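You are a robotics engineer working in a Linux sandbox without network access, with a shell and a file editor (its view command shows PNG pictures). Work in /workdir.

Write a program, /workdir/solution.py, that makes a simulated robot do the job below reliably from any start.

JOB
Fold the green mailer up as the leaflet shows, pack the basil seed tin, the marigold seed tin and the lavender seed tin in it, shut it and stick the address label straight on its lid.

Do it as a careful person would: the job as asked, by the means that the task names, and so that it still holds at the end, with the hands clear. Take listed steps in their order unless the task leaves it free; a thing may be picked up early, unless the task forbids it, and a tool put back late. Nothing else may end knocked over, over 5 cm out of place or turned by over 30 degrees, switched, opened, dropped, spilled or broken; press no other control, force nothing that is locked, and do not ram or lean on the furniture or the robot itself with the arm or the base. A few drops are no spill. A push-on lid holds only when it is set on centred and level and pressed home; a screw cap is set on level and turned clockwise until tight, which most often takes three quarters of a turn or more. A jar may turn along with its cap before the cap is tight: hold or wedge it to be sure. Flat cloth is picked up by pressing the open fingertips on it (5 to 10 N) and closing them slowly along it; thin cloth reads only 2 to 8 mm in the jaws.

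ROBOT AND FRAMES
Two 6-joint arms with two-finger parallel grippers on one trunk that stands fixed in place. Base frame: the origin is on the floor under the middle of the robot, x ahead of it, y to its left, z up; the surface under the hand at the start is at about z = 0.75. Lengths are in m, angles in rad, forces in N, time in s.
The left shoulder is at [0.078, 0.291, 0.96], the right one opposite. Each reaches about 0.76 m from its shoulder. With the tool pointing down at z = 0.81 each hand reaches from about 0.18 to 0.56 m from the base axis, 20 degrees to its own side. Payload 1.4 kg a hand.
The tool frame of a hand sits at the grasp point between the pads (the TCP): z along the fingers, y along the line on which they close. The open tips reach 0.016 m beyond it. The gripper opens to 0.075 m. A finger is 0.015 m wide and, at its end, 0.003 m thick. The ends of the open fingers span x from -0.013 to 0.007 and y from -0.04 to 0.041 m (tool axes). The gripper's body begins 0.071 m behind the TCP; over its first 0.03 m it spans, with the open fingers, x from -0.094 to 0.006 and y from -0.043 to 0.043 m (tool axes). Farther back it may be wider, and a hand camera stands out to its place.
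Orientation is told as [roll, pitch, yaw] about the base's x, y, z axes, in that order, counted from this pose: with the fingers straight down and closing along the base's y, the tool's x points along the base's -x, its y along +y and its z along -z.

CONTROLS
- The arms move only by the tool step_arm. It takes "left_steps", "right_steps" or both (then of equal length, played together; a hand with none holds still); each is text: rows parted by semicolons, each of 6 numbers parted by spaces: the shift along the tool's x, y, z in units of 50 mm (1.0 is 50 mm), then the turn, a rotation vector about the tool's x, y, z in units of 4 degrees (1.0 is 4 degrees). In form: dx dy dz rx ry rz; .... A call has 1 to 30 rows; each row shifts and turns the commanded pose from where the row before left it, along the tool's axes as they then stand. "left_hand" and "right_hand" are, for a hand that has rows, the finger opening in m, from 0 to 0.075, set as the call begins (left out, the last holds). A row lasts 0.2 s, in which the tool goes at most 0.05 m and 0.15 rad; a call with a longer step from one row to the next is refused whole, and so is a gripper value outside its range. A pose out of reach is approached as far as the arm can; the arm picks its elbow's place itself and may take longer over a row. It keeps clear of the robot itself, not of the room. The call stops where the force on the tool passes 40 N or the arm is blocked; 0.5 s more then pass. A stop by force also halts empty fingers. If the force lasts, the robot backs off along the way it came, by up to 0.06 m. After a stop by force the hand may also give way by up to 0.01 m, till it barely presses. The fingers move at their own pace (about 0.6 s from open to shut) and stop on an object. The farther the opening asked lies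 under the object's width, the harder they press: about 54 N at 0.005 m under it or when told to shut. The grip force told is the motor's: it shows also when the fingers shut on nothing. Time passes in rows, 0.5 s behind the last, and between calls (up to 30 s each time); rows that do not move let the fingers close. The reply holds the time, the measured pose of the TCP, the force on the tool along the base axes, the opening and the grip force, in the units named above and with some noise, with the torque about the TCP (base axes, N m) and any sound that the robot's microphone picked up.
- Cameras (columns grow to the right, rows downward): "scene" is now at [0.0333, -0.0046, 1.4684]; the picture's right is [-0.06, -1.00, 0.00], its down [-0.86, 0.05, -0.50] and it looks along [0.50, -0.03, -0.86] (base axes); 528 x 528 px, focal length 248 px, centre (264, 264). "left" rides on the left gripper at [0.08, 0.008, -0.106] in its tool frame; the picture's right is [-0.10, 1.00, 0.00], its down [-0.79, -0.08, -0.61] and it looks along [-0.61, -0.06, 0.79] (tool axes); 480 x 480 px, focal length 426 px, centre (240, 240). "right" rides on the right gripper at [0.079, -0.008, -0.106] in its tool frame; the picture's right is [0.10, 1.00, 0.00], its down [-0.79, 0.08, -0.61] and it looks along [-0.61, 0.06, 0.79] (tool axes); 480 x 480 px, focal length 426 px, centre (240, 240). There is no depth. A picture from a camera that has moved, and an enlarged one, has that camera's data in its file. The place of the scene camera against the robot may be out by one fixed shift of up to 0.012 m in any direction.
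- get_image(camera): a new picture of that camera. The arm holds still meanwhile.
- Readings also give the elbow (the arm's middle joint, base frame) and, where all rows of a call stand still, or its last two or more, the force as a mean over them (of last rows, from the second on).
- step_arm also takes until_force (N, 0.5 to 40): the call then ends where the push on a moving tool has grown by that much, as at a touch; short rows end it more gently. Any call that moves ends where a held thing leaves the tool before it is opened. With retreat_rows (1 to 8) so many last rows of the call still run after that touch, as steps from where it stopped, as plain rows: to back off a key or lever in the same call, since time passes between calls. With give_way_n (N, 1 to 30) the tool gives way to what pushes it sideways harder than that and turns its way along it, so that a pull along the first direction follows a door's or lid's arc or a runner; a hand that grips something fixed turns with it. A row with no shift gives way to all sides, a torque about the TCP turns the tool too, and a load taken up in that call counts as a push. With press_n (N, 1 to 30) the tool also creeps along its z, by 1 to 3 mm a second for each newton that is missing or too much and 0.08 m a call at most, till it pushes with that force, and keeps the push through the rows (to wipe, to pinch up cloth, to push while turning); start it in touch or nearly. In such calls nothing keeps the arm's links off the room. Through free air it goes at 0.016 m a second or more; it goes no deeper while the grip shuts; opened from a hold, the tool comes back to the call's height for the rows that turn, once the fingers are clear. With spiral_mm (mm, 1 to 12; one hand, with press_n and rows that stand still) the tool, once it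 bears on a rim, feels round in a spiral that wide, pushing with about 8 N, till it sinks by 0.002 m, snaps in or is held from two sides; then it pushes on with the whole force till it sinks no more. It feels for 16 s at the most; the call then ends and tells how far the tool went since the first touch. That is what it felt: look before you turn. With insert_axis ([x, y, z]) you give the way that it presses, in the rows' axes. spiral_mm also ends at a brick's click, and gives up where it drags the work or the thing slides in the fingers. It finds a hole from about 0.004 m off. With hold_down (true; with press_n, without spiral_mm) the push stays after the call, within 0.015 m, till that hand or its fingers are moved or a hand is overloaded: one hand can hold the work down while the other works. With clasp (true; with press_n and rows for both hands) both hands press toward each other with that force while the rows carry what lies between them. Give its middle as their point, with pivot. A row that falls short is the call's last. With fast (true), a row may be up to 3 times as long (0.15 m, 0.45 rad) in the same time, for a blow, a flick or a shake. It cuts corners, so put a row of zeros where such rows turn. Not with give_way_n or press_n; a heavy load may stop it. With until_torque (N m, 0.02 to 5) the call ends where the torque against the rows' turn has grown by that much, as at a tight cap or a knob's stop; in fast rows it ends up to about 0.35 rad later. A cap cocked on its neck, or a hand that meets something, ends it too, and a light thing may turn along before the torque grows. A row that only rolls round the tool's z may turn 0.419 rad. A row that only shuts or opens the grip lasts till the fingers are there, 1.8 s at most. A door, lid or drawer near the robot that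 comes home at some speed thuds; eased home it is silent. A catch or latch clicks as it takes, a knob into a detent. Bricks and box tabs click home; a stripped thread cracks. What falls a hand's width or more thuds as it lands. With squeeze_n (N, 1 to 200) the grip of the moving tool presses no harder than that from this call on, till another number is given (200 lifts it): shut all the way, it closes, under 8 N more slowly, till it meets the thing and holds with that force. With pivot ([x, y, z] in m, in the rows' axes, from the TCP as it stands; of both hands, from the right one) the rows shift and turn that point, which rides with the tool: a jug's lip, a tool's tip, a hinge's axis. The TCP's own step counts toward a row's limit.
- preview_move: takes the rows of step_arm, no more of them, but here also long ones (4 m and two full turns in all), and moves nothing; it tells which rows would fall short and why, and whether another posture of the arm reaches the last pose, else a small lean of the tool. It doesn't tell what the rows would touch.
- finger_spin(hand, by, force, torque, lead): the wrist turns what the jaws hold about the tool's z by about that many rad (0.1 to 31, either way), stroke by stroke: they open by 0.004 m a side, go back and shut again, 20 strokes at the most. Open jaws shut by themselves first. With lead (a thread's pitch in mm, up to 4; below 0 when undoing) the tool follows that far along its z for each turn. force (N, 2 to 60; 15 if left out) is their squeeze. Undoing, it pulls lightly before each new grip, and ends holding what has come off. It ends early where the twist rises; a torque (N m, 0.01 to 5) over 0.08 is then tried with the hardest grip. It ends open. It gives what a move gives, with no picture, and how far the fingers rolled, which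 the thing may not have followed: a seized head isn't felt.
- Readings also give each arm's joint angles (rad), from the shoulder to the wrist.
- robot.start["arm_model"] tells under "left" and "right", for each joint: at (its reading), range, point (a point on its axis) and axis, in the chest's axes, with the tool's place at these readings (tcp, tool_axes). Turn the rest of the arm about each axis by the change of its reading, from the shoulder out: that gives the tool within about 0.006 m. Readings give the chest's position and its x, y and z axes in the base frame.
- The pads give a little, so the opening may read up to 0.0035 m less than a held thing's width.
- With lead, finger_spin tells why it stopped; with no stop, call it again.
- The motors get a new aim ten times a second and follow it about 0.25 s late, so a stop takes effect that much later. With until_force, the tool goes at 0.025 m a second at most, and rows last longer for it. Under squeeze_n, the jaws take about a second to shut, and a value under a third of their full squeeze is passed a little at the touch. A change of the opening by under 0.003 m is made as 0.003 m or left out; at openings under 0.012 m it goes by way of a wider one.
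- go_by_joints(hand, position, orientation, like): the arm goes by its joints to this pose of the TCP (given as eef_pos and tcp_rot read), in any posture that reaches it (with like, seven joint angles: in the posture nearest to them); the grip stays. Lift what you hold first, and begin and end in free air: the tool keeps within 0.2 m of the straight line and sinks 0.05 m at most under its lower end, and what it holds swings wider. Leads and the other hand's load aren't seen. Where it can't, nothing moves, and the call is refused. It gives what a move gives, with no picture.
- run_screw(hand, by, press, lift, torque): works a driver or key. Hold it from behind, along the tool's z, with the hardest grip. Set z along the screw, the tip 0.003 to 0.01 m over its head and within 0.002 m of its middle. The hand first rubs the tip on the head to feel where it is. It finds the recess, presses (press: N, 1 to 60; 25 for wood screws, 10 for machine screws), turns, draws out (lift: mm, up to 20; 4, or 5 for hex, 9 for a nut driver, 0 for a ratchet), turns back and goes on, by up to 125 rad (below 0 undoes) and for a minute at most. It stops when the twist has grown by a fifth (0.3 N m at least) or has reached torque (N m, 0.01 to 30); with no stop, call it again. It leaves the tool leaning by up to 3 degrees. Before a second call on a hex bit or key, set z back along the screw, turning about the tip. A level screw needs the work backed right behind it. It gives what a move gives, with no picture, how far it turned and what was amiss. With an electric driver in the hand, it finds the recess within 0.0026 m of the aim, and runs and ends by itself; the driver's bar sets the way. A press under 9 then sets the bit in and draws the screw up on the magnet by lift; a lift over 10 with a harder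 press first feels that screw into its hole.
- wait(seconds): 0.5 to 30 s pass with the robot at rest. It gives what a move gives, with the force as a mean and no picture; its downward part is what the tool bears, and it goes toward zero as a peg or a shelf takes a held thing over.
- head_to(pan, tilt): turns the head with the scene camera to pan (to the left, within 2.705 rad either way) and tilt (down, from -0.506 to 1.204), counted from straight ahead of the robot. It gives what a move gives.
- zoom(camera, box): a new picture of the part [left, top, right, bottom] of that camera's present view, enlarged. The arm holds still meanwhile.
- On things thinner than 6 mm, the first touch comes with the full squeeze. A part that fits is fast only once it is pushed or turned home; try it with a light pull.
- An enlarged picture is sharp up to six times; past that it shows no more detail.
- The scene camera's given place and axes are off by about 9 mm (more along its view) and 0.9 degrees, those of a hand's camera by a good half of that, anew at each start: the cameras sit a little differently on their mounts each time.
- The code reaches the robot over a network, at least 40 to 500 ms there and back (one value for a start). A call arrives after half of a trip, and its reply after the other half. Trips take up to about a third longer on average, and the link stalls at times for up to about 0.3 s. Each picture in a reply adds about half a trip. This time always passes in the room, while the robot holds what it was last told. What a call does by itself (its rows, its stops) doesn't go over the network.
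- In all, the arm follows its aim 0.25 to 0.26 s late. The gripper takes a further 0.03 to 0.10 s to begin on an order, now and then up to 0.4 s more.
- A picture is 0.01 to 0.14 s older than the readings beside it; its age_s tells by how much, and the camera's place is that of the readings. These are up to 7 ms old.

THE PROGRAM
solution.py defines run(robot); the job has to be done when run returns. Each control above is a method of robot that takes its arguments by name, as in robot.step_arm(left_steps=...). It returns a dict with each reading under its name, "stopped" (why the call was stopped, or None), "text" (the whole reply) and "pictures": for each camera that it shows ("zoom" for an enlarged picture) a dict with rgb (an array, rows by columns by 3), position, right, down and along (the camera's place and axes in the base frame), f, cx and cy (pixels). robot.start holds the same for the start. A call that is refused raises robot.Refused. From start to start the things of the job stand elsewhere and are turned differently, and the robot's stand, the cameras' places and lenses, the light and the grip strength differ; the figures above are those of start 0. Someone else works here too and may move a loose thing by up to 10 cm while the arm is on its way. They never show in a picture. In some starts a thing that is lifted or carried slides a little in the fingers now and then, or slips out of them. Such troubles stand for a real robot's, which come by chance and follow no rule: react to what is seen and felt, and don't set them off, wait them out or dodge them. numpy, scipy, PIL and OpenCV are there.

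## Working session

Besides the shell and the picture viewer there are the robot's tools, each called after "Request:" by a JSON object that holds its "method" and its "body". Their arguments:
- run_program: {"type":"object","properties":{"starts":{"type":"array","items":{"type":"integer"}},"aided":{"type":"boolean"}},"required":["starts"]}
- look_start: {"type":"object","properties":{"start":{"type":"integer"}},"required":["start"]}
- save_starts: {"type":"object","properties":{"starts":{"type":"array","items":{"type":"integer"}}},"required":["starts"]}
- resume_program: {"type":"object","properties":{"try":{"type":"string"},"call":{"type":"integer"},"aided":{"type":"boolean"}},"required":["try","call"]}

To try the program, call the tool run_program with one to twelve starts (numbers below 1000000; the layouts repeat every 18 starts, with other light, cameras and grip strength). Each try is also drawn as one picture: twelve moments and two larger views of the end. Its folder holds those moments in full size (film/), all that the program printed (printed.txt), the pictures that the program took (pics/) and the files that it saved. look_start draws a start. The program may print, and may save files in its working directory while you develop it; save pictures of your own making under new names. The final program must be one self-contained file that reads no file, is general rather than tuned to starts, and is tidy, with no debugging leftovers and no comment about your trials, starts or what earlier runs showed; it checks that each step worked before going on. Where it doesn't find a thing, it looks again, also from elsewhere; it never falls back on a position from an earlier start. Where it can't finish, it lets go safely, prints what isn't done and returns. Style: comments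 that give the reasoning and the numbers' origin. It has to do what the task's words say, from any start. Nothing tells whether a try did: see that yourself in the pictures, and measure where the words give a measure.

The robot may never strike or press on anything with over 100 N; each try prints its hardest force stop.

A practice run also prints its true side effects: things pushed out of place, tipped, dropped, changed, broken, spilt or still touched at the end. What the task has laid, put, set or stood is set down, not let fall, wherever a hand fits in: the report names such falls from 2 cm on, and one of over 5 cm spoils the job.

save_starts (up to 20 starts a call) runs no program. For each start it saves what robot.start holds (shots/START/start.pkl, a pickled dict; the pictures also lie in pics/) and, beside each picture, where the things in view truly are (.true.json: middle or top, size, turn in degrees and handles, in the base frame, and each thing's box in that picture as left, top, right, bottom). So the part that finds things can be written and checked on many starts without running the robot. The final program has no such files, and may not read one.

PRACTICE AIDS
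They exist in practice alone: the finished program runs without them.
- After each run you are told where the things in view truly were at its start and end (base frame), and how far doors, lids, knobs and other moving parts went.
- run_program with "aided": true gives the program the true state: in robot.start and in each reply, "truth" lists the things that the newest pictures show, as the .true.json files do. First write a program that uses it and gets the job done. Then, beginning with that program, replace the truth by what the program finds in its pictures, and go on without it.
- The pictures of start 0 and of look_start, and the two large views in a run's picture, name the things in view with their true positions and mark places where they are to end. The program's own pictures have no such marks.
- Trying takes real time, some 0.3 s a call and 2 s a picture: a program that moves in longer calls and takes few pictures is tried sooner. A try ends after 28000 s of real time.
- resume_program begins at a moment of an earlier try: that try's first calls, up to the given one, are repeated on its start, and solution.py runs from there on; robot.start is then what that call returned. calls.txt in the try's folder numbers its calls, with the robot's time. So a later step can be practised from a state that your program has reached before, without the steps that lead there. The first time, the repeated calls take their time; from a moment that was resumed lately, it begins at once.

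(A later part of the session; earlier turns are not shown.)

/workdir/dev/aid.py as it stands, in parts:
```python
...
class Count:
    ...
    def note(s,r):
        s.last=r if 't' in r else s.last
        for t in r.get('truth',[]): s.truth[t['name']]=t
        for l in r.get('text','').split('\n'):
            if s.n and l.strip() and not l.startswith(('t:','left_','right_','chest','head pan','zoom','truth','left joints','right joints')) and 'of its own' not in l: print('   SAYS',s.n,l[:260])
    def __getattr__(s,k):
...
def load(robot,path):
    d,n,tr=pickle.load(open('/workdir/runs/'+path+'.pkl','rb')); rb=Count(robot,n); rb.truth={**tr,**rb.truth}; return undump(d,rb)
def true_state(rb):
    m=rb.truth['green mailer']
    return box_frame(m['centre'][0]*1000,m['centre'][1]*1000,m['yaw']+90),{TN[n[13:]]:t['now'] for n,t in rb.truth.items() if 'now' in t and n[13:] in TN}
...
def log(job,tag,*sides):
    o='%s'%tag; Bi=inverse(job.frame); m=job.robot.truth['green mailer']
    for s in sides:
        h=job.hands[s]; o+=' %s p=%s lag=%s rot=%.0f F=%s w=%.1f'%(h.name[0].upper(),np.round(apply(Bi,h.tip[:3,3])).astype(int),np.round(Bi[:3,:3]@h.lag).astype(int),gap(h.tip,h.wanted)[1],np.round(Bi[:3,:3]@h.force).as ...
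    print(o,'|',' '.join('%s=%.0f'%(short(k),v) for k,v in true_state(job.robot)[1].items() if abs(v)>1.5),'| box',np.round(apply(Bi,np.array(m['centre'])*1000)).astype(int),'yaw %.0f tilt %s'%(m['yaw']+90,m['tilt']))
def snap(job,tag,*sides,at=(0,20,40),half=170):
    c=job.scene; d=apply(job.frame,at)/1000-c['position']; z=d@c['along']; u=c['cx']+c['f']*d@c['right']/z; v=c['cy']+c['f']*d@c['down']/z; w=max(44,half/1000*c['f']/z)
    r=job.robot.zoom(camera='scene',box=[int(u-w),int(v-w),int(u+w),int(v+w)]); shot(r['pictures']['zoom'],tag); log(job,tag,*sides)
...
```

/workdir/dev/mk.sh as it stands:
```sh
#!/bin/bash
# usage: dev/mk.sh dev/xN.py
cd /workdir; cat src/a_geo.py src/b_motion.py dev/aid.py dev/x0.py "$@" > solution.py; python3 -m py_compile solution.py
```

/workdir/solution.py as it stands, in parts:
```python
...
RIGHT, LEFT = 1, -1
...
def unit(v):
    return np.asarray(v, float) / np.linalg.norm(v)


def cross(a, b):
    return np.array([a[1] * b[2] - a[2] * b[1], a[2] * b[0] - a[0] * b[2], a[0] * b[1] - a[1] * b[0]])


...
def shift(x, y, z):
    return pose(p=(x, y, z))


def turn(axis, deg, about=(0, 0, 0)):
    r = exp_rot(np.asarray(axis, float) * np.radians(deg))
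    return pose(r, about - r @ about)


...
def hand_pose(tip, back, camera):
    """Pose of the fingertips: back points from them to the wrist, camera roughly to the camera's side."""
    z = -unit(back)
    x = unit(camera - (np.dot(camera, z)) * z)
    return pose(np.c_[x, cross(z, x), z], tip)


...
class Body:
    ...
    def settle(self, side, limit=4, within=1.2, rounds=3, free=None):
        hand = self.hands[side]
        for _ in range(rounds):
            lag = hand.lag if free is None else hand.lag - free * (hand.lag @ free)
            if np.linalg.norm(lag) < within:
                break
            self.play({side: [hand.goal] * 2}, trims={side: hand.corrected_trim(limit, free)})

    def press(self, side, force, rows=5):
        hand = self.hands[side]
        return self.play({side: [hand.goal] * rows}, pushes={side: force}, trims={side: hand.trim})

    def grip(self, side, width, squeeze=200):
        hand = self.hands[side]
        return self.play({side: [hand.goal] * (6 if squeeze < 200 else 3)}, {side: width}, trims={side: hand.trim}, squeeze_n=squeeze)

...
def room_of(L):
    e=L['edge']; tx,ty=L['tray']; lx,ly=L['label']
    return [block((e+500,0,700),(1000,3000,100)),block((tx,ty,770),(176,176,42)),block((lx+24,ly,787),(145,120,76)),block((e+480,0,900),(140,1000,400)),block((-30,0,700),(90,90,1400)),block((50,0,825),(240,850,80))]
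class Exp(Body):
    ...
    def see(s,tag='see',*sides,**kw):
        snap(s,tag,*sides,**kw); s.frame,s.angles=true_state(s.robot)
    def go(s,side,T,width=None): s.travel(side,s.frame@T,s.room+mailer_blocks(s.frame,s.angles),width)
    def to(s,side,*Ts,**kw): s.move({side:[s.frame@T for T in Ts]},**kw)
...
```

```bash
cd /workdir; for r in 033 034 035 013; do echo == $r; cut -c1-220 runs/${r}_start3/printed.txt | head -40; done; ls runs/035_start3
```

```text
== 033
   SAYS 66 taken
   SAYS 67 left joints allow a turn about the tool's z of: [2.793, -1.222]
   SAYS 67 right joints allow a turn about the tool's z of: [4.014, -0.175]
   SAYS 68 5.56 times; it has an f, cx and cy of its own
down L p=[-99 144  36] lag=[3 6 4] rot=2 F=[ 2  2 -2] w=1.1 R p=[ 49 -61  27] lag=[1 6 1] rot=2 F=[1 0 6] w=1.4 | Rfe=-4 back=3 front=87 Lfe=-4 lid=8 Lw=50 tuck=4 | box [-2 -3  1] yaw 17 tilt 0
   SAYS 69 right joints allow a turn about the tool's z of: [4.014, -0.175]
   SAYS 70 right joints allow a turn about the tool's z of: [3.84, -0.349]
   SAYS 71 right joints allow a turn about the tool's z of: [3.84, -0.349]
   SAYS 72 5.56 times; it has an f, cx and cy of its own
held L p=[-97 146  37] lag=[2 4 4] rot=1 F=[2 2 0] w=1.1 R p=[ 31 -22   2] lag=[-1  6  3] rot=1 F=[ 1 -2 18] w=29.5 | Rfe=-4 back=3 front=86 Lfe=-4 lid=8 Lw=50 tuck=4 | box [ 0 -1  1] yaw 17 tilt 0
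[[  -0.19   -0.      0.98 -108.27]
 [  -0.98    0.01   -0.19  152.47]
 [  -0.01   -1.     -0.      1.49]
 [   0.      0.      0.      1.  ]] {('inner', 1): -0.0, ('front ear', 1): -4.5, ('top', 1): -0.0, ('outer', 1): 0.0, ('back ear', 1): 0.0, 'back': 3.4, 'front': 86.0, ('outer', -1): 0.1, ('back ear', -1): 0.1, ('front e
   SAYS 73 left joints allow a turn about the tool's z of: [2.793, -1.222]
   SAYS 74 left joints allow a turn about the tool's z of: [2.793, -1.222]
   SAYS 75 5.62 times; it has an f, cx and cy of its own
b45 L p=[-98 131  70] lag=[ 1 -5  5] rot=2 F=[ 4  3 -4] w=1.1 R p=[ 30 -21   2] lag=[0 6 3] rot=1 F=[ 1 -1 18] w=29.5 | Rfe=-4 back=32 front=86 Lfe=-4 lid=-10 Lw=50 tuck=4 | box [ 0 -1  1] yaw 17 tilt 0
   SAYS 76 left joints allow a turn about the tool's z of: [2.793, -1.222]
   SAYS 77 left joints allow a turn about the tool's z of: [2.793, -1.222]
   SAYS 78 left joints allow a turn about the tool's z of: [2.793, -1.222]
   SAYS 79 5.62 times; it has an f, cx and cy of its own
b90 L p=[-100   81  103] lag=[ 3 -5 -3] rot=1 F=[ 3  3 -5] w=1.1 R p=[ 29 -23   2] lag=[1 7 3] rot=1 F=[ 1 -2 19] w=29.5 | Rfe=-4 back=74 front=86 Lfe=-4 lid=-34 Lw=49 tuck=4 | box [-2 -4  1] yaw 19 tilt 0
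   SAYS 80 left joints allow a turn about the tool's z of: [2.793, -1.396]
   SAYS 81 left joints allow a turn about the tool's z of: [2.793, -1.396]
   SAYS 82 left joints allow a turn about the tool's z of: [2.793, 0.0]
   SAYS 83 5.62 times; it has an f, cx and cy of its own
b120 L p=[-97  44 108] lag=[  0 -10 -10] rot=3 F=[-6  4  8] w=1.1 R p=[ 29 -22   2] lag=[1 7 3] rot=1 F=[ 0 -1 19] w=29.5 | Rfe=-4 back=90 front=86 Lfe=-4 lid=-28 Lw=48 tuck=4 | box [-2 -4  1] yaw 19 tilt 0
   SAYS 84 left hand out of reach, approached as far as the arm can: row 1 (row 1: the arm would meet the robot's body; short by 0.008 m and 0.0 rad)
   SAYS 84 left joints allow a turn about the tool's z of: [2.793, 0.0]
   SAYS 85 left joints allow a turn about the tool's z of: [2.618, 0.0]
   SAYS 86 left hand out of reach, approached as far as the arm can: row 2 (row 2: the arm would meet the robot's body; short by 0.004 m and 0.035 rad)
   SAYS 86 left joints allow a turn about the tool's z of: [2.618, 0.0]
   SAYS 87 5.62 times; it has an f, cx and cy of its own
b146 L p=[-97  35 108] lag=[  0 -30 -25] rot=1 F=[-3  2  9] w=1.1 R p=[ 29 -22   2] lag=[1 7 3] rot=1 F=[ 1 -2 19] w=29.5 | Rfe=-4 back=89 front=86 Lfe=-4 lid=-18 Lw=48 tuck=4 | box [-2 -4  1] yaw 19 tilt 0
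t: 125.2
left_eef_pos: [0.3366, -0.0405, 0.8825]
left_tcp_rot: [-0.677, -1.099, 0.237]
left_ft_force: [0.6, 3.8, 9.1]
left_wrist_torque: [0.59, 0.08, -0.1]
== 034
Traceback (most recent call last):
  File "solution.py", line 651, in run
    j=Exp(robot); j.go(LEFT,inverse(j.frame)@hand_pose((300,250,920),Z,X)); j.see()
                  ~~~~^^^^^^^^^^^^^^^^^^^^^^^^^^^^^^^^^^^^^^^^^^^^^^^^^^^^
  File "solution.py", line 598, in go
    def go(s,side,T,width=None): s.travel(side,s.frame@T,s.room+mailer_blocks(s.frame,s.angles),width)
                                 ~~~~~~~~^^^^^^^^^^^^^^^^^^^^^^^^^^^^^^^^^^^^^^^^^^^^^^^^^^^^^^^^^^^^^
  File "solution.py", line 511, in travel
    goal = hand.arm.solve(goal) if np.ndim(goal) == 2 else np.array(goal, float)
           ~~~~~~~~~~~~~~^^^^^^
  File "solution.py", line 260, in solve
    raise Trouble(f"the {self.name} hand can't reach {np.round(tip[:3, 3])}")
<run_path>.Trouble: the left hand can't reach [300. 250. 920.]
== 035
see |  | box [0 0 1] yaw -3 tilt 0
SAVED s0 call 2 t=2
front down R p=[ 44 -71   0] lag=[1 2 1] rot=0 F=[-1  2 18] w=74.9 |  | box [0 0 1] yaw -3 tilt 0
front squeezed R p=[ 44 -72   0] lag=[1 3 1] rot=1 F=[ 1 -2 18] w=69.8 |  | box [ 0 -1  1] yaw -3 tilt 0
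front tilt 2 R p=[ 46 -71   1] lag=[-1  2  2] rot=1 F=[ 0 -3 16] w=69.8 | front=2 | box [0 0 1] yaw -3 tilt 0
front tilt 6 R p=[ 46 -70   3] lag=[-1  1  2] rot=2 F=[ 0 -4 16] w=69.8 | front=7 | box [0 0 1] yaw -3 tilt 0
front tilt 12 R p=[ 45 -65   5] lag=[ 0 -4  3] rot=1 F=[ 0 -1 15] w=55.1 |  | box [-1  0  1] yaw -3 tilt 0
front tilt 20 R p=[ 45 -63   8] lag=[ 0 -4  5] rot=2 F=[ 1 -3 14] w=54.7 |  | box [-1  0  1] yaw -3 tilt 0
front tilt 28 R p=[ 45 -61  11] lag=[ 0 -4  6] rot=1 F=[ 1 -3 14] w=54.7 |  | box [-1  0  1] yaw -3 tilt 0
Traceback (most recent call last):
  File "solution.py", line 653, in run
    pry(j,RIGHT,'front',(45,-103,0),-Y,X)
    ~~~^^^^^^^^^^^^^^^^^^^^^^^^^^^^^^^^^^
  File "solution.py", line 649, in pry
    j.grip(s,74); j.press(s,0*Z); j.to(s,shift(0,0,50)@j.rel(s)); j.see(name+' done',s)
                                  ~~~~^^^^^^^^^^^^^^^^^^^^^^^^^^
  File "solution.py", line 599, in to
    def to(s,side,*Ts,**kw): s.move({side:[s.frame@T for T in Ts]},**kw)
                             ~~~~~~^^^^^^^^^^^^^^^^^^^^^^^^^^^^^^^^^^^^^
  File "solution.py", line 478, in move
    goals = {side: run + run[-1:] for side, run in self.joint_goals(paths, step).items()}
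                                                   ~~~~~~~~~~~~~~~~^^^^^^^^^^^^^
  File "solution.py", line 473, in joint_goals
    goals[side] += [self.hands[side].arm.solve(blend(*leg, (i + 1) / n)) for i in range(n)]
                    ~~~~~~~~~~~~~~~~~~~~~~~~~~^^^^^^^^^^^^^^^^^^^^^^^^^^
  File "solution.py", line 260, in solve
    raise Trouble(f"the {self.name} hand can't reach {np.round(tip[:3, 3])}")
<run_path>.Trouble: the right hand can't reach [ 393. -108.  798.]
== 013
hold l p=[-70.8  -2.6   3.7] err=[-0.8 -2.6 -1.3] rot=0.7 F=[ 1.4 -0.3 13.5] w=59.8 {} ([0.0, 0.0, 1.0], -93.0, 0)
SAVED s1 call 7
V1_9 down [193.1   0.7   0.4] [0.4 0.4 0.5] {}
V1_9 push [189.3   0.6  -0. ] [ 3.  -0.6  0.4] {}
V1_9 2 [189.1  -0.8   1.3] [ 2.3 -0.2 -0.7] {}
V1_9 4 [189.3  -2.7   1.9] [ 1.6  1.2 -0.9] {}
V1_9 6 [189.1  -2.6   2.1] [ 2.8  0.8 -0.4] {}
V1_9 9 [176.1  -2.9   7.2] [ 0.6  0.4 -1. ] {}
V1_9 12 [175.7  -3.5  10.1] [ 0.2 -0.1 -1.3] {}
V1_9 16 [175.7  -4.5  13.1] [ 0.4  0.7 -0.9] {}
V1_9 off [206.7   3.2  58.2] [ 0.  -0.3 -0.8] {}
V1_0 down [191.4   0.4   0.9] [-0.8  0.9  1.1] {}
V1_0 push [189.    1.3   0.5] [ 2.7 -0.8  1.6] {}
V1_0 2 [188.5  -1.    2.3] [ 1.1 -0.5  1.1] {}
V1_0 4 [175.1  -2.4   3.4] [ 1.  -0.2 -1.1] {}
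V1_0 6 [175.2  -2.3   3.6] [-0.2  0.9 -1.1] {}
V1_0 9 [174.9  -1.8   6.2] [-0.3  1.4 -1.4] {}
V1_0 12 [175.1  -3.4   8.3] [ 0.2 -0.3 -0.6] {}
V1_0 16 [175.3  -4.   12.2] [ 0.1 -0.1 -1.5] {}
V1_0 off [206.7   2.6  59.3] [ 0.4  0.7 -0.9] {}
V1_25 down [193.    0.6   0.3] [ 0.5 -0.2  1.4] {}
V1_25 push [190.2  -1.7   0.3] [ 2.9 -1.5  2.1] {}
V1_25 2 [190.2  -1.1   1.3] [3.3 0.5 0. ] {}
V1_25 4 [190.1  -1.1   1.7] [ 3.9  0.2 -0.8] {}
V1_25 6 [178.3  -3.3   6.6] [ 0.6  0.8 -1.1] {}
V1_25 9 [178.1  -5.2   7.9] [-0.5 -0.5 -1.6] {}
V1_25 12 [178.   -5.   12.1] [-0.1 -0.3 -1.3] {}
V1_25 16 [178.2  -5.5  15.1] [ 1.3 -0.2 -0.5] {}
V1_25 off [208.7   1.6  58.7] [0.2 0.1 0.4] {}
V2 down [193.8   1.    0.1] [-0.   0.2  0.9] {}
V2 push [190.   1.  -0.] [ 3.3 -0.3  1.4] {}
V2 2 [189.9  -2.5   0.6] [ 2.1  0.7 -1.5] {}
V2 4 [189.7  -3.7   2.2] [ 3.6  0.9 -1.5] {}
V2 6 [175.8  -4.3   5. ] [ 0.  -0.4 -1.7] {}
V2 9 [175.5  -4.    8.3] [-0.3  0.1 -0.9] {}
V2 12 [175.8  -3.7  12.8] [-0.9  0.2 -1.1] {}
V2 16 [175.4  -4.2  15.1] [-0.4 -0.  -1.5] {}
V2 off [207.2   3.   60.6] [-0.6  0.2 -1.4] {}
V3_8 down [192.6   1.2   1.4] [-0.2 -0.2  0.7] {}
V3_8 push [188.5   1.5   0.7] [ 3.  -0.2 -0.3] {}
calls.txt
film
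film.png
m0.png
pics
printed.txt
s0.pkl
solution.py
```

View /workdir/runs/037_start3/m0.png

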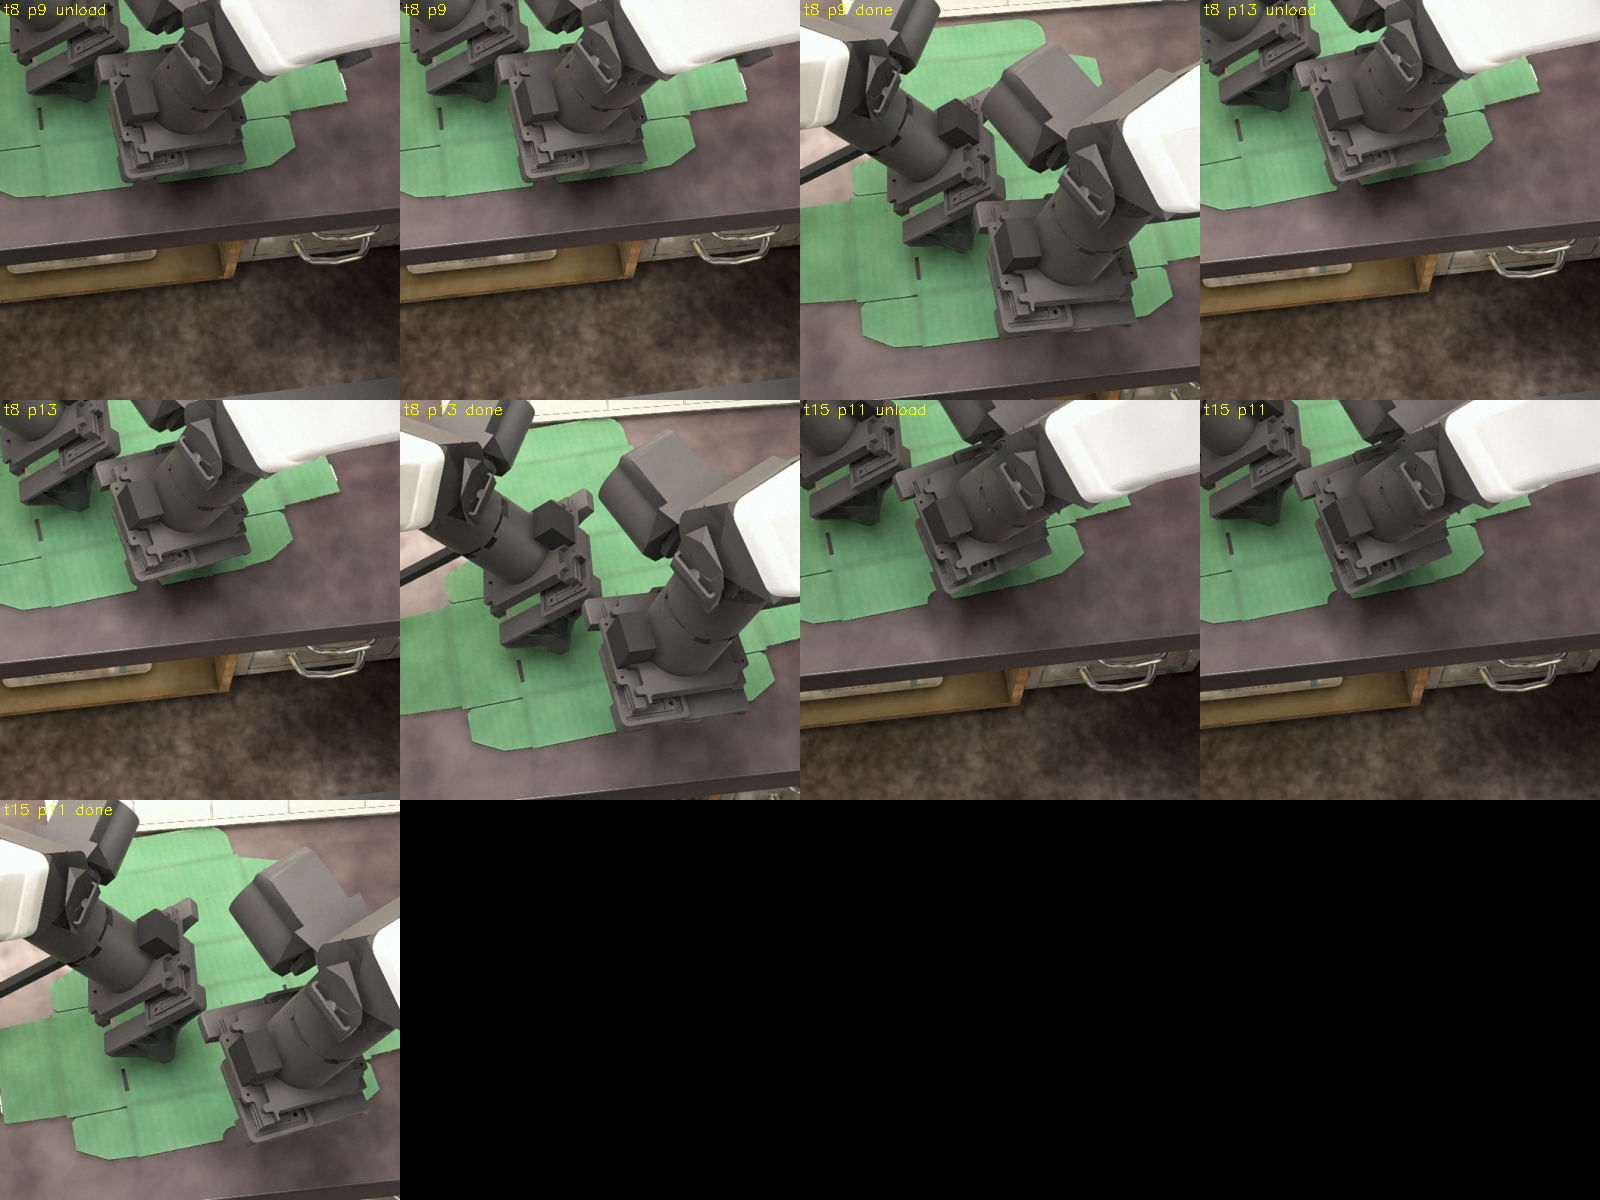

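```bash
cd /workdir && sed -n 40,75p runs/013_start3/printed.txt | cut -c1-200; sed -n 636,660p runs/035_start3/solution.py; sed -i "s/and 'of its own' not in l:/and 'of its own' not in l and 'joints allow' not in l:/" dev/aid.py
cat > dev/x8.py <<'EOF'
def pry(j,s,name,edge,outw,cam,squeeze,down,key,side_lean=15,yaw=4,w=62,tilts=(3,6,9,12,16,20,24)):
    edge=np.array(edge,float); outw=np.array(outw,float); cam=np.array(cam,float); h=j.hands[s]
    R=turn(cross(cam,-outw),yaw)@hand_pose((0,0,0),unit(Z+outw*.03+cam*np.tan(np.radians(side_lean))),cam)
    inner=edge-outw*w+2*Z
    corner=R[:3,:3]@(6,-np.sign(R[:3,1]@outw)*(w+6)/2,0)
    T=lambda z: shift(*(inner+z*Z-corner))@R
    j.go(s,T(25),w+6); j.to(s,T(6)); j.settle(s); j.to(s,T(0),keep=True,step=4); j.press(s,-down*Z); log(j,name+' down',s)
    j.grip(s,0,squeeze); log(j,name+' squeezed %.1f'%j.robot.last[h.name+'_grip_force'],s)
    for t in tilts:
        try: j.to(s,turn(cross(outw,Z),t,inner)@T(0),keep=True,step=4)
        except Trouble as e: print(e); break
        log(j,name+' tilt %d %.1f'%(t,j.robot.last[h.name+'_grip_force']),s)
        if t>=9 and true_state(j.robot)[1][key]<2: break
    snap(j,name,at=edge,half=80)
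    j.grip(s,74); j.to(s,T(0),step=6); j.press(s,0*Z); j.to(s,T(50)); j.see(name+' done',s)
    return j.angles[key]>4
def run(robot):
    j=load(robot,'035_start3/s0'); j.room=room_of(dict(edge=309,tray=(514,238),label=(524,-420)))
    for sq,down in((12,22),(18,28),(25,32)):
        if pry(j,RIGHT,'s%d d%d'%(sq,down),(45,-103,0),-Y,X,sq,down,'front'): break
EOF
dev/mk.sh dev/x8.py
```

```text
V3_8 push [188.5   1.5   0.7] [ 3.  -0.2 -0.3] {}
V3_8 2 [188.4   1.5   1.4] [ 2.7  1.6 -0.2] {}
V3_8 4 [188.4   1.4   1.6] [ 2.9  2.1 -1.1] {}
V3_8 6 [188.5   1.5   2.4] [ 2.6  0.8 -2. ] {}
V3_8 9 [188.6   0.9   5.4] [ 1.8  1.2 -1.6] {'right wall top': 0.6, 'right outer wall': 1.6}
V3_8 12 [176.2  -2.4   8.6] [-0.1  0.8 -0.3] {'right wall top': 0.6, 'right outer wall': 0.7}
V3_8 16 [176.4  -3.1  12. ] [-0.3  0.9 -0.7] {'right wall top': 0.6, 'right outer wall': 0.7}
V3_8 off [206.8   4.   58.1] [ 0.2 -0.5 -1.8] {'right wall top': 0.6, 'right outer wall': 0.7}
V3_30 down [192.5   1.2  -0. ] [ 0.5 -0.7  1.1] {'right wall top': 0.6, 'right outer wall': 0.7}
V3_30 push [189.7  -0.9  -0. ] [ 1.6 -0.3  1. ] {'right wall top': 0.6, 'right outer wall': 0.7}
V3_30 2 [190.   -0.7   0.8] [ 1.6  0.7 -0.5] {'right wall top': 0.6, 'right outer wall': 0.7}
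V3_30 4 [189.8  -0.5   2.2] [ 2.9 -0.8 -1.5] {'right wall top': 0.6, 'right outer wall': 1.2}
V3_30 6 [189.7  -0.5   2.6] [ 2.5  0.8 -1.6] {'right wall top': 0.6, 'right outer wall': 1.3}
V3_30 9 [189.9  -0.6   5.1] [ 1.7  0.8 -1. ] {'right inner wall': 0.7, 'right wall top': 0.9, 'right outer wall': 2.5}
V3_30 12 [189.4  -0.2   9.1] [ 2.6  0.3 -1. ] {'right inner wall': 1.8, 'right wall top': 2.1, 'right outer wall': 3.6}
V3_30 16 [189.1  -0.4  12.5] [ 1.9  0.6 -1.9] {'right inner wall': 2.7, 'right wall top': 3.1, 'right outer wall': 4.6}
V3_30 off [207.7   4.   57.8] [-1.1  0.4 -0.5] {'right inner wall': 1.0, 'right wall top': 0.9}
STOP stopped in row 4 (right hand): the arm was blocked (forearm on something outside); the commanded pose is now the measured one
V4 down [194.3   3.2  22.8] [-0.6 -1.8  2.6] {'right inner wall': 1.0, 'right wall top': 0.9}
V4 push [190.9   4.8  25.6] [ 0.6 -0.4  2.8] {'right inner wall': 1.0, 'right wall top': 0.9}
V4 2 [190.4   4.9  26.7] [1.6 0.3 1.8] {'right inner wall': 1.0, 'right wall top': 0.9}
V4 4 [190.4   4.9  27. ] [0.6 0.4 2.1] {'right inner wall': 1.0, 'right wall top': 0.9}
V4 6 [190.4   4.9  27.2] [0.8 0.  0.7] {'right inner wall': 1.0, 'right wall top': 0.9}
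V4 9 [190.4   5.   27.6] [0.8 0.8 0. ] {'right inner wall': 1.0, 'right wall top': 0.9}
V4 12 [190.2   5.   27.8] [ 1.   2.  -0.1] {'right inner wall': 1.0, 'right wall top': 0.9}
V4 16 [190.    5.   28.1] [ 0.4  0.3 -0.6] {'right inner wall': 1.0, 'right wall top': 0.9}
V4 off [204.   -6.   60.3] [ 0.4 -0.5 -1.4] {'right inner wall': 1.0, 'right wall top': 0.9}
    if show: print('   frame',np.round(best),'score %.2f'%j.score)
    return box_frame(*best)
def pry(j,s,name,edge,outw,cam,inside=22,L=49.5,sq=6,N=14,tilt=(2,6,12,20,28),side_lean=0):
    # edge: point on the flap's edge, outw: outward direction
    edge=np.array(edge,float); outw=np.array(outw,float); along=cross(outw,Z); cam=np.array(cam,float)
    w=min(74,L+inside+3); c=edge+outw*(3-w/2)
    T=lambda z: turn(along,-1.7,c+z*Z)@hand_pose(c+z*Z,Z*cos(side_lean)+cam*sin(side_lean),cam)
    j.go(s,T(30),w); j.to(s,T(4)); j.settle(s); j.to(s,T(1),keep=True); j.press(s,-N*Z); log(j,name+' down',s)
    j.grip(s,w-18,sq); snap(j,name+' squeezed',s,at=edge,half=90)
    piv=c-outw*j.hands[s].width/2+2*Z
    for a in tilt:
        j.to(s,turn(along,a,piv)@T(1),step=5,keep=True); snap(j,name+' tilt %d'%a,s,at=edge,half=90)
    j.call('wait',seconds=3)
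    j.grip(s,74); j.press(s,0*Z); j.to(s,shift(0,0,50)@j.rel(s)); j.see(name+' done',s)
def run(robot):
    j=Exp(robot); j.go(LEFT,inverse(j.frame)@hand_pose((300,250,920),Z,-X)); j.see()
    save(j,'s0')
    pry(j,RIGHT,'front',(45,-103,0),-Y,X)
    pry(j,RIGHT,'side',(188.5,0,0),X,-Y)
```

Request:
{"method": "resume_program", "body": {"try": "035_start3", "call": 2, "aided": true}}

```text
start 3: the program ran to its end; ended at 38 s after 20 calls; force stops 0; side effects: none; picture: runs/038_start3/film.png
truly, at the start (base frame, m): green mailer middle [0.461, -0.066, 0.751], turned -93.0 degrees; basil seed tin middle [0.474, 0.274, 0.782], turned -87.0 degrees; green mailer inside top [0.465, -0.066, 0.752], turned -93.0 degrees; marigold seed tin middle [0.478, 0.198, 0.782], turned -87.0 degrees; lavender seed tin middle [0.55, 0.278, 0.782], turned -87.0 degrees; address label middle [0.524, -0.42, 0.825], turned -90.0 degrees; label feeder middle [0.56, -0.42, 0.787], turned -90.0 degrees; green mailer right inner wall middle [0.453, -0.231, 0.751], turned to 0.0 degrees (shut 90.0, open 0.0); green mailer right front ear middle [0.379, -0.168, 0.751], turned to -0.0 degrees (shut 90.0, open 0.0); green mailer right wall top middle [0.454, -0.204, 0.751], turned to 0.0 degrees (shut 90.0, open 0.0); seed tin tray middle [0.514, 0.238, 0.765], turned -87.0 degrees; green mailer right outer wall middle [0.455, -0.177, 0.751], turned to -0.0 degrees (shut 90.0, open 0.0); tomato seed tin middle [0.554, 0.202, 0.782], turned -87.0 degrees; green mailer right back ear middle [0.532, -0.176, 0.751], turned to 0.0 degrees (shut 90.0, open 0.0)
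truly, at the end (base frame, m): green mailer middle [0.46, -0.066, 0.751], turned -93.0 degrees; basil seed tin middle [0.474, 0.274, 0.782], turned -87.0 degrees; green mailer inside top [0.464, -0.066, 0.752], turned -93.0 degrees; marigold seed tin middle [0.478, 0.198, 0.782], turned -87.0 degrees; green mailer front wall middle [0.382, -0.062, 0.755], turned to 8.9 degrees (shut 90.0, open 0.0); green mailer right front ear middle [0.378, -0.168, 0.755], turned to 0.0 degrees (shut 90.0, open 0.0); green mailer right outer wall middle [0.454, -0.177, 0.751], turned to 0.0 degrees (shut 90.0, open 0.0); green mailer right wall top middle [0.453, -0.204, 0.751], turned to -0.0 degrees (shut 90.0, open 0.0); green mailer right inner wall middle [0.451, -0.231, 0.751], turned to -0.0 degrees (shut 90.0, open 0.0); green mailer left front ear middle [0.389, 0.045, 0.755], turned to 0.1 degrees (shut 90.0, open 0.0); green mailer back wall middle [0.538, -0.07, 0.751], turned to -0.0 degrees (shut 90.0, open 0.0); green mailer right back ear middle [0.531, -0.176, 0.751], turned to 0.0 degrees (shut 90.0, open 0.0); green mailer left outer wall middle [0.466, 0.045, 0.751], turned to 0.0 degrees (shut 90.0, open 0.0); green mailer left wall top middle [0.467, 0.072, 0.751], turned to -0.0 degrees (shut 90.0, open 0.0); green mailer left back ear middle [0.542, 0.037, 0.751], turned to 0.1 degrees (shut 90.0, open 0.0); green mailer left inner wall middle [0.468, 0.099, 0.751], turned to -0.0 degrees (shut 90.0, open 0.0)
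truly, parts that move: green mailer right inner wall turns from 90 (shut) to 0 (open) degrees: 0 at the start, 0 to 0 on the way, -0 at the end; green mailer right front ear turns from 90 (shut) to 0 (open) degrees: -0 at the start, -0 to -0 on the way, 0 at the end; green mailer right wall top turns from 90 (shut) to 0 (open) degrees: 0 at the start, 0 to 0 on the way, -0 at the end; green mailer right outer wall turns from 90 (shut) to 0 (open) degrees: -0 at the start, -0 to -0 on the way, 0 at the end; green mailer right back ear turns from 90 (shut) to 0 (open) degrees: 0 at the start, 0 to 0 on the way, 0 at the end; green mailer left front ear turns from 90 (shut) to 0 (open) degrees: -0 at the start, -0 to 0.1 on the way, 0.1 at the end; green mailer left inner wall turns from 90 (shut) to 0 (open) degrees: 0 at the start, 0 to 0 on the way, -0 at the end; green mailer left wall top turns from 90 (shut) to 0 (open) degrees: 0 at the start, 0 to 0 on the way, -0 at the end
s12 d22 down R p=[ 44 -80  -2] lag=[-3  5  5] rot=1 F=[-1  2 27] w=67.7 |  | box [0 0 1] yaw -3 tilt 0
s12 d22 squeezed 8.3 R p=[ 45 -82  -2] lag=[-4  6  4] rot=2 F=[-2  0 28] w=60.5 |  | box [ 0 -2  1] yaw -3 tilt 0
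s12 d22 tilt 3 8.1 R p=[ 43 -79   1] lag=[-2  3  3] rot=2 F=[ 0 -5 25] w=60.5 | front=3 | box [ 0 -2  1] yaw -3 tilt 0
s12 d22 tilt 6 7.3 R p=[ 43 -78   3] lag=[-2  2  4] rot=2 F=[-1 -4 26] w=60.5 | front=7 | box [ 0 -2  1] yaw -3 tilt 0
s12 d22 tilt 9 15.2 R p=[ 43 -77   4] lag=[-2  2  4] rot=2 F=[-1 -4 25] w=60.1 | front=10 | box [ 0 -2  1] yaw -3 tilt 0
s12 d22 tilt 12 13.7 R p=[ 43 -76   5] lag=[-2  1  4] rot=2 F=[ 0 -4 25] w=59.8 | front=14 | box [ 0 -2  1] yaw -3 tilt 0
s12 d22 tilt 16 11.9 R p=[ 43 -74   7] lag=[-1  0  5] rot=2 F=[-1 -4 24] w=59.4 | front=19 | box [ 0 -2  1] yaw -3 tilt 0
s12 d22 tilt 20 9.8 R p=[ 43 -73   9] lag=[-1  0  5] rot=2 F=[-1 -3 25] w=59.0 | front=24 | box [ 0 -2  1] yaw -3 tilt 0
s12 d22 tilt 24 6.9 R p=[ 43 -72  11] lag=[-1 -1  6] rot=2 F=[ 0 -3 24] w=58.7 | front=29 | box [ 0 -2  1] yaw -3 tilt 0
s12 d22 | front=29 | box [ 0 -2  1] yaw -3 tilt 0
   SAYS 18 right hand out of reach, approached as far as the arm can: row 1 (row 1: the arm can't take that pose from this posture; short by 0.0 m and 0.07 rad)
s12 d22 done R p=[ 41 -77  51] lag=[0 1 2] rot=4 F=[ 0  0 -1] w=73.8 | front=9 | box [ 0 -1  1] yaw -3 tilt 0
```

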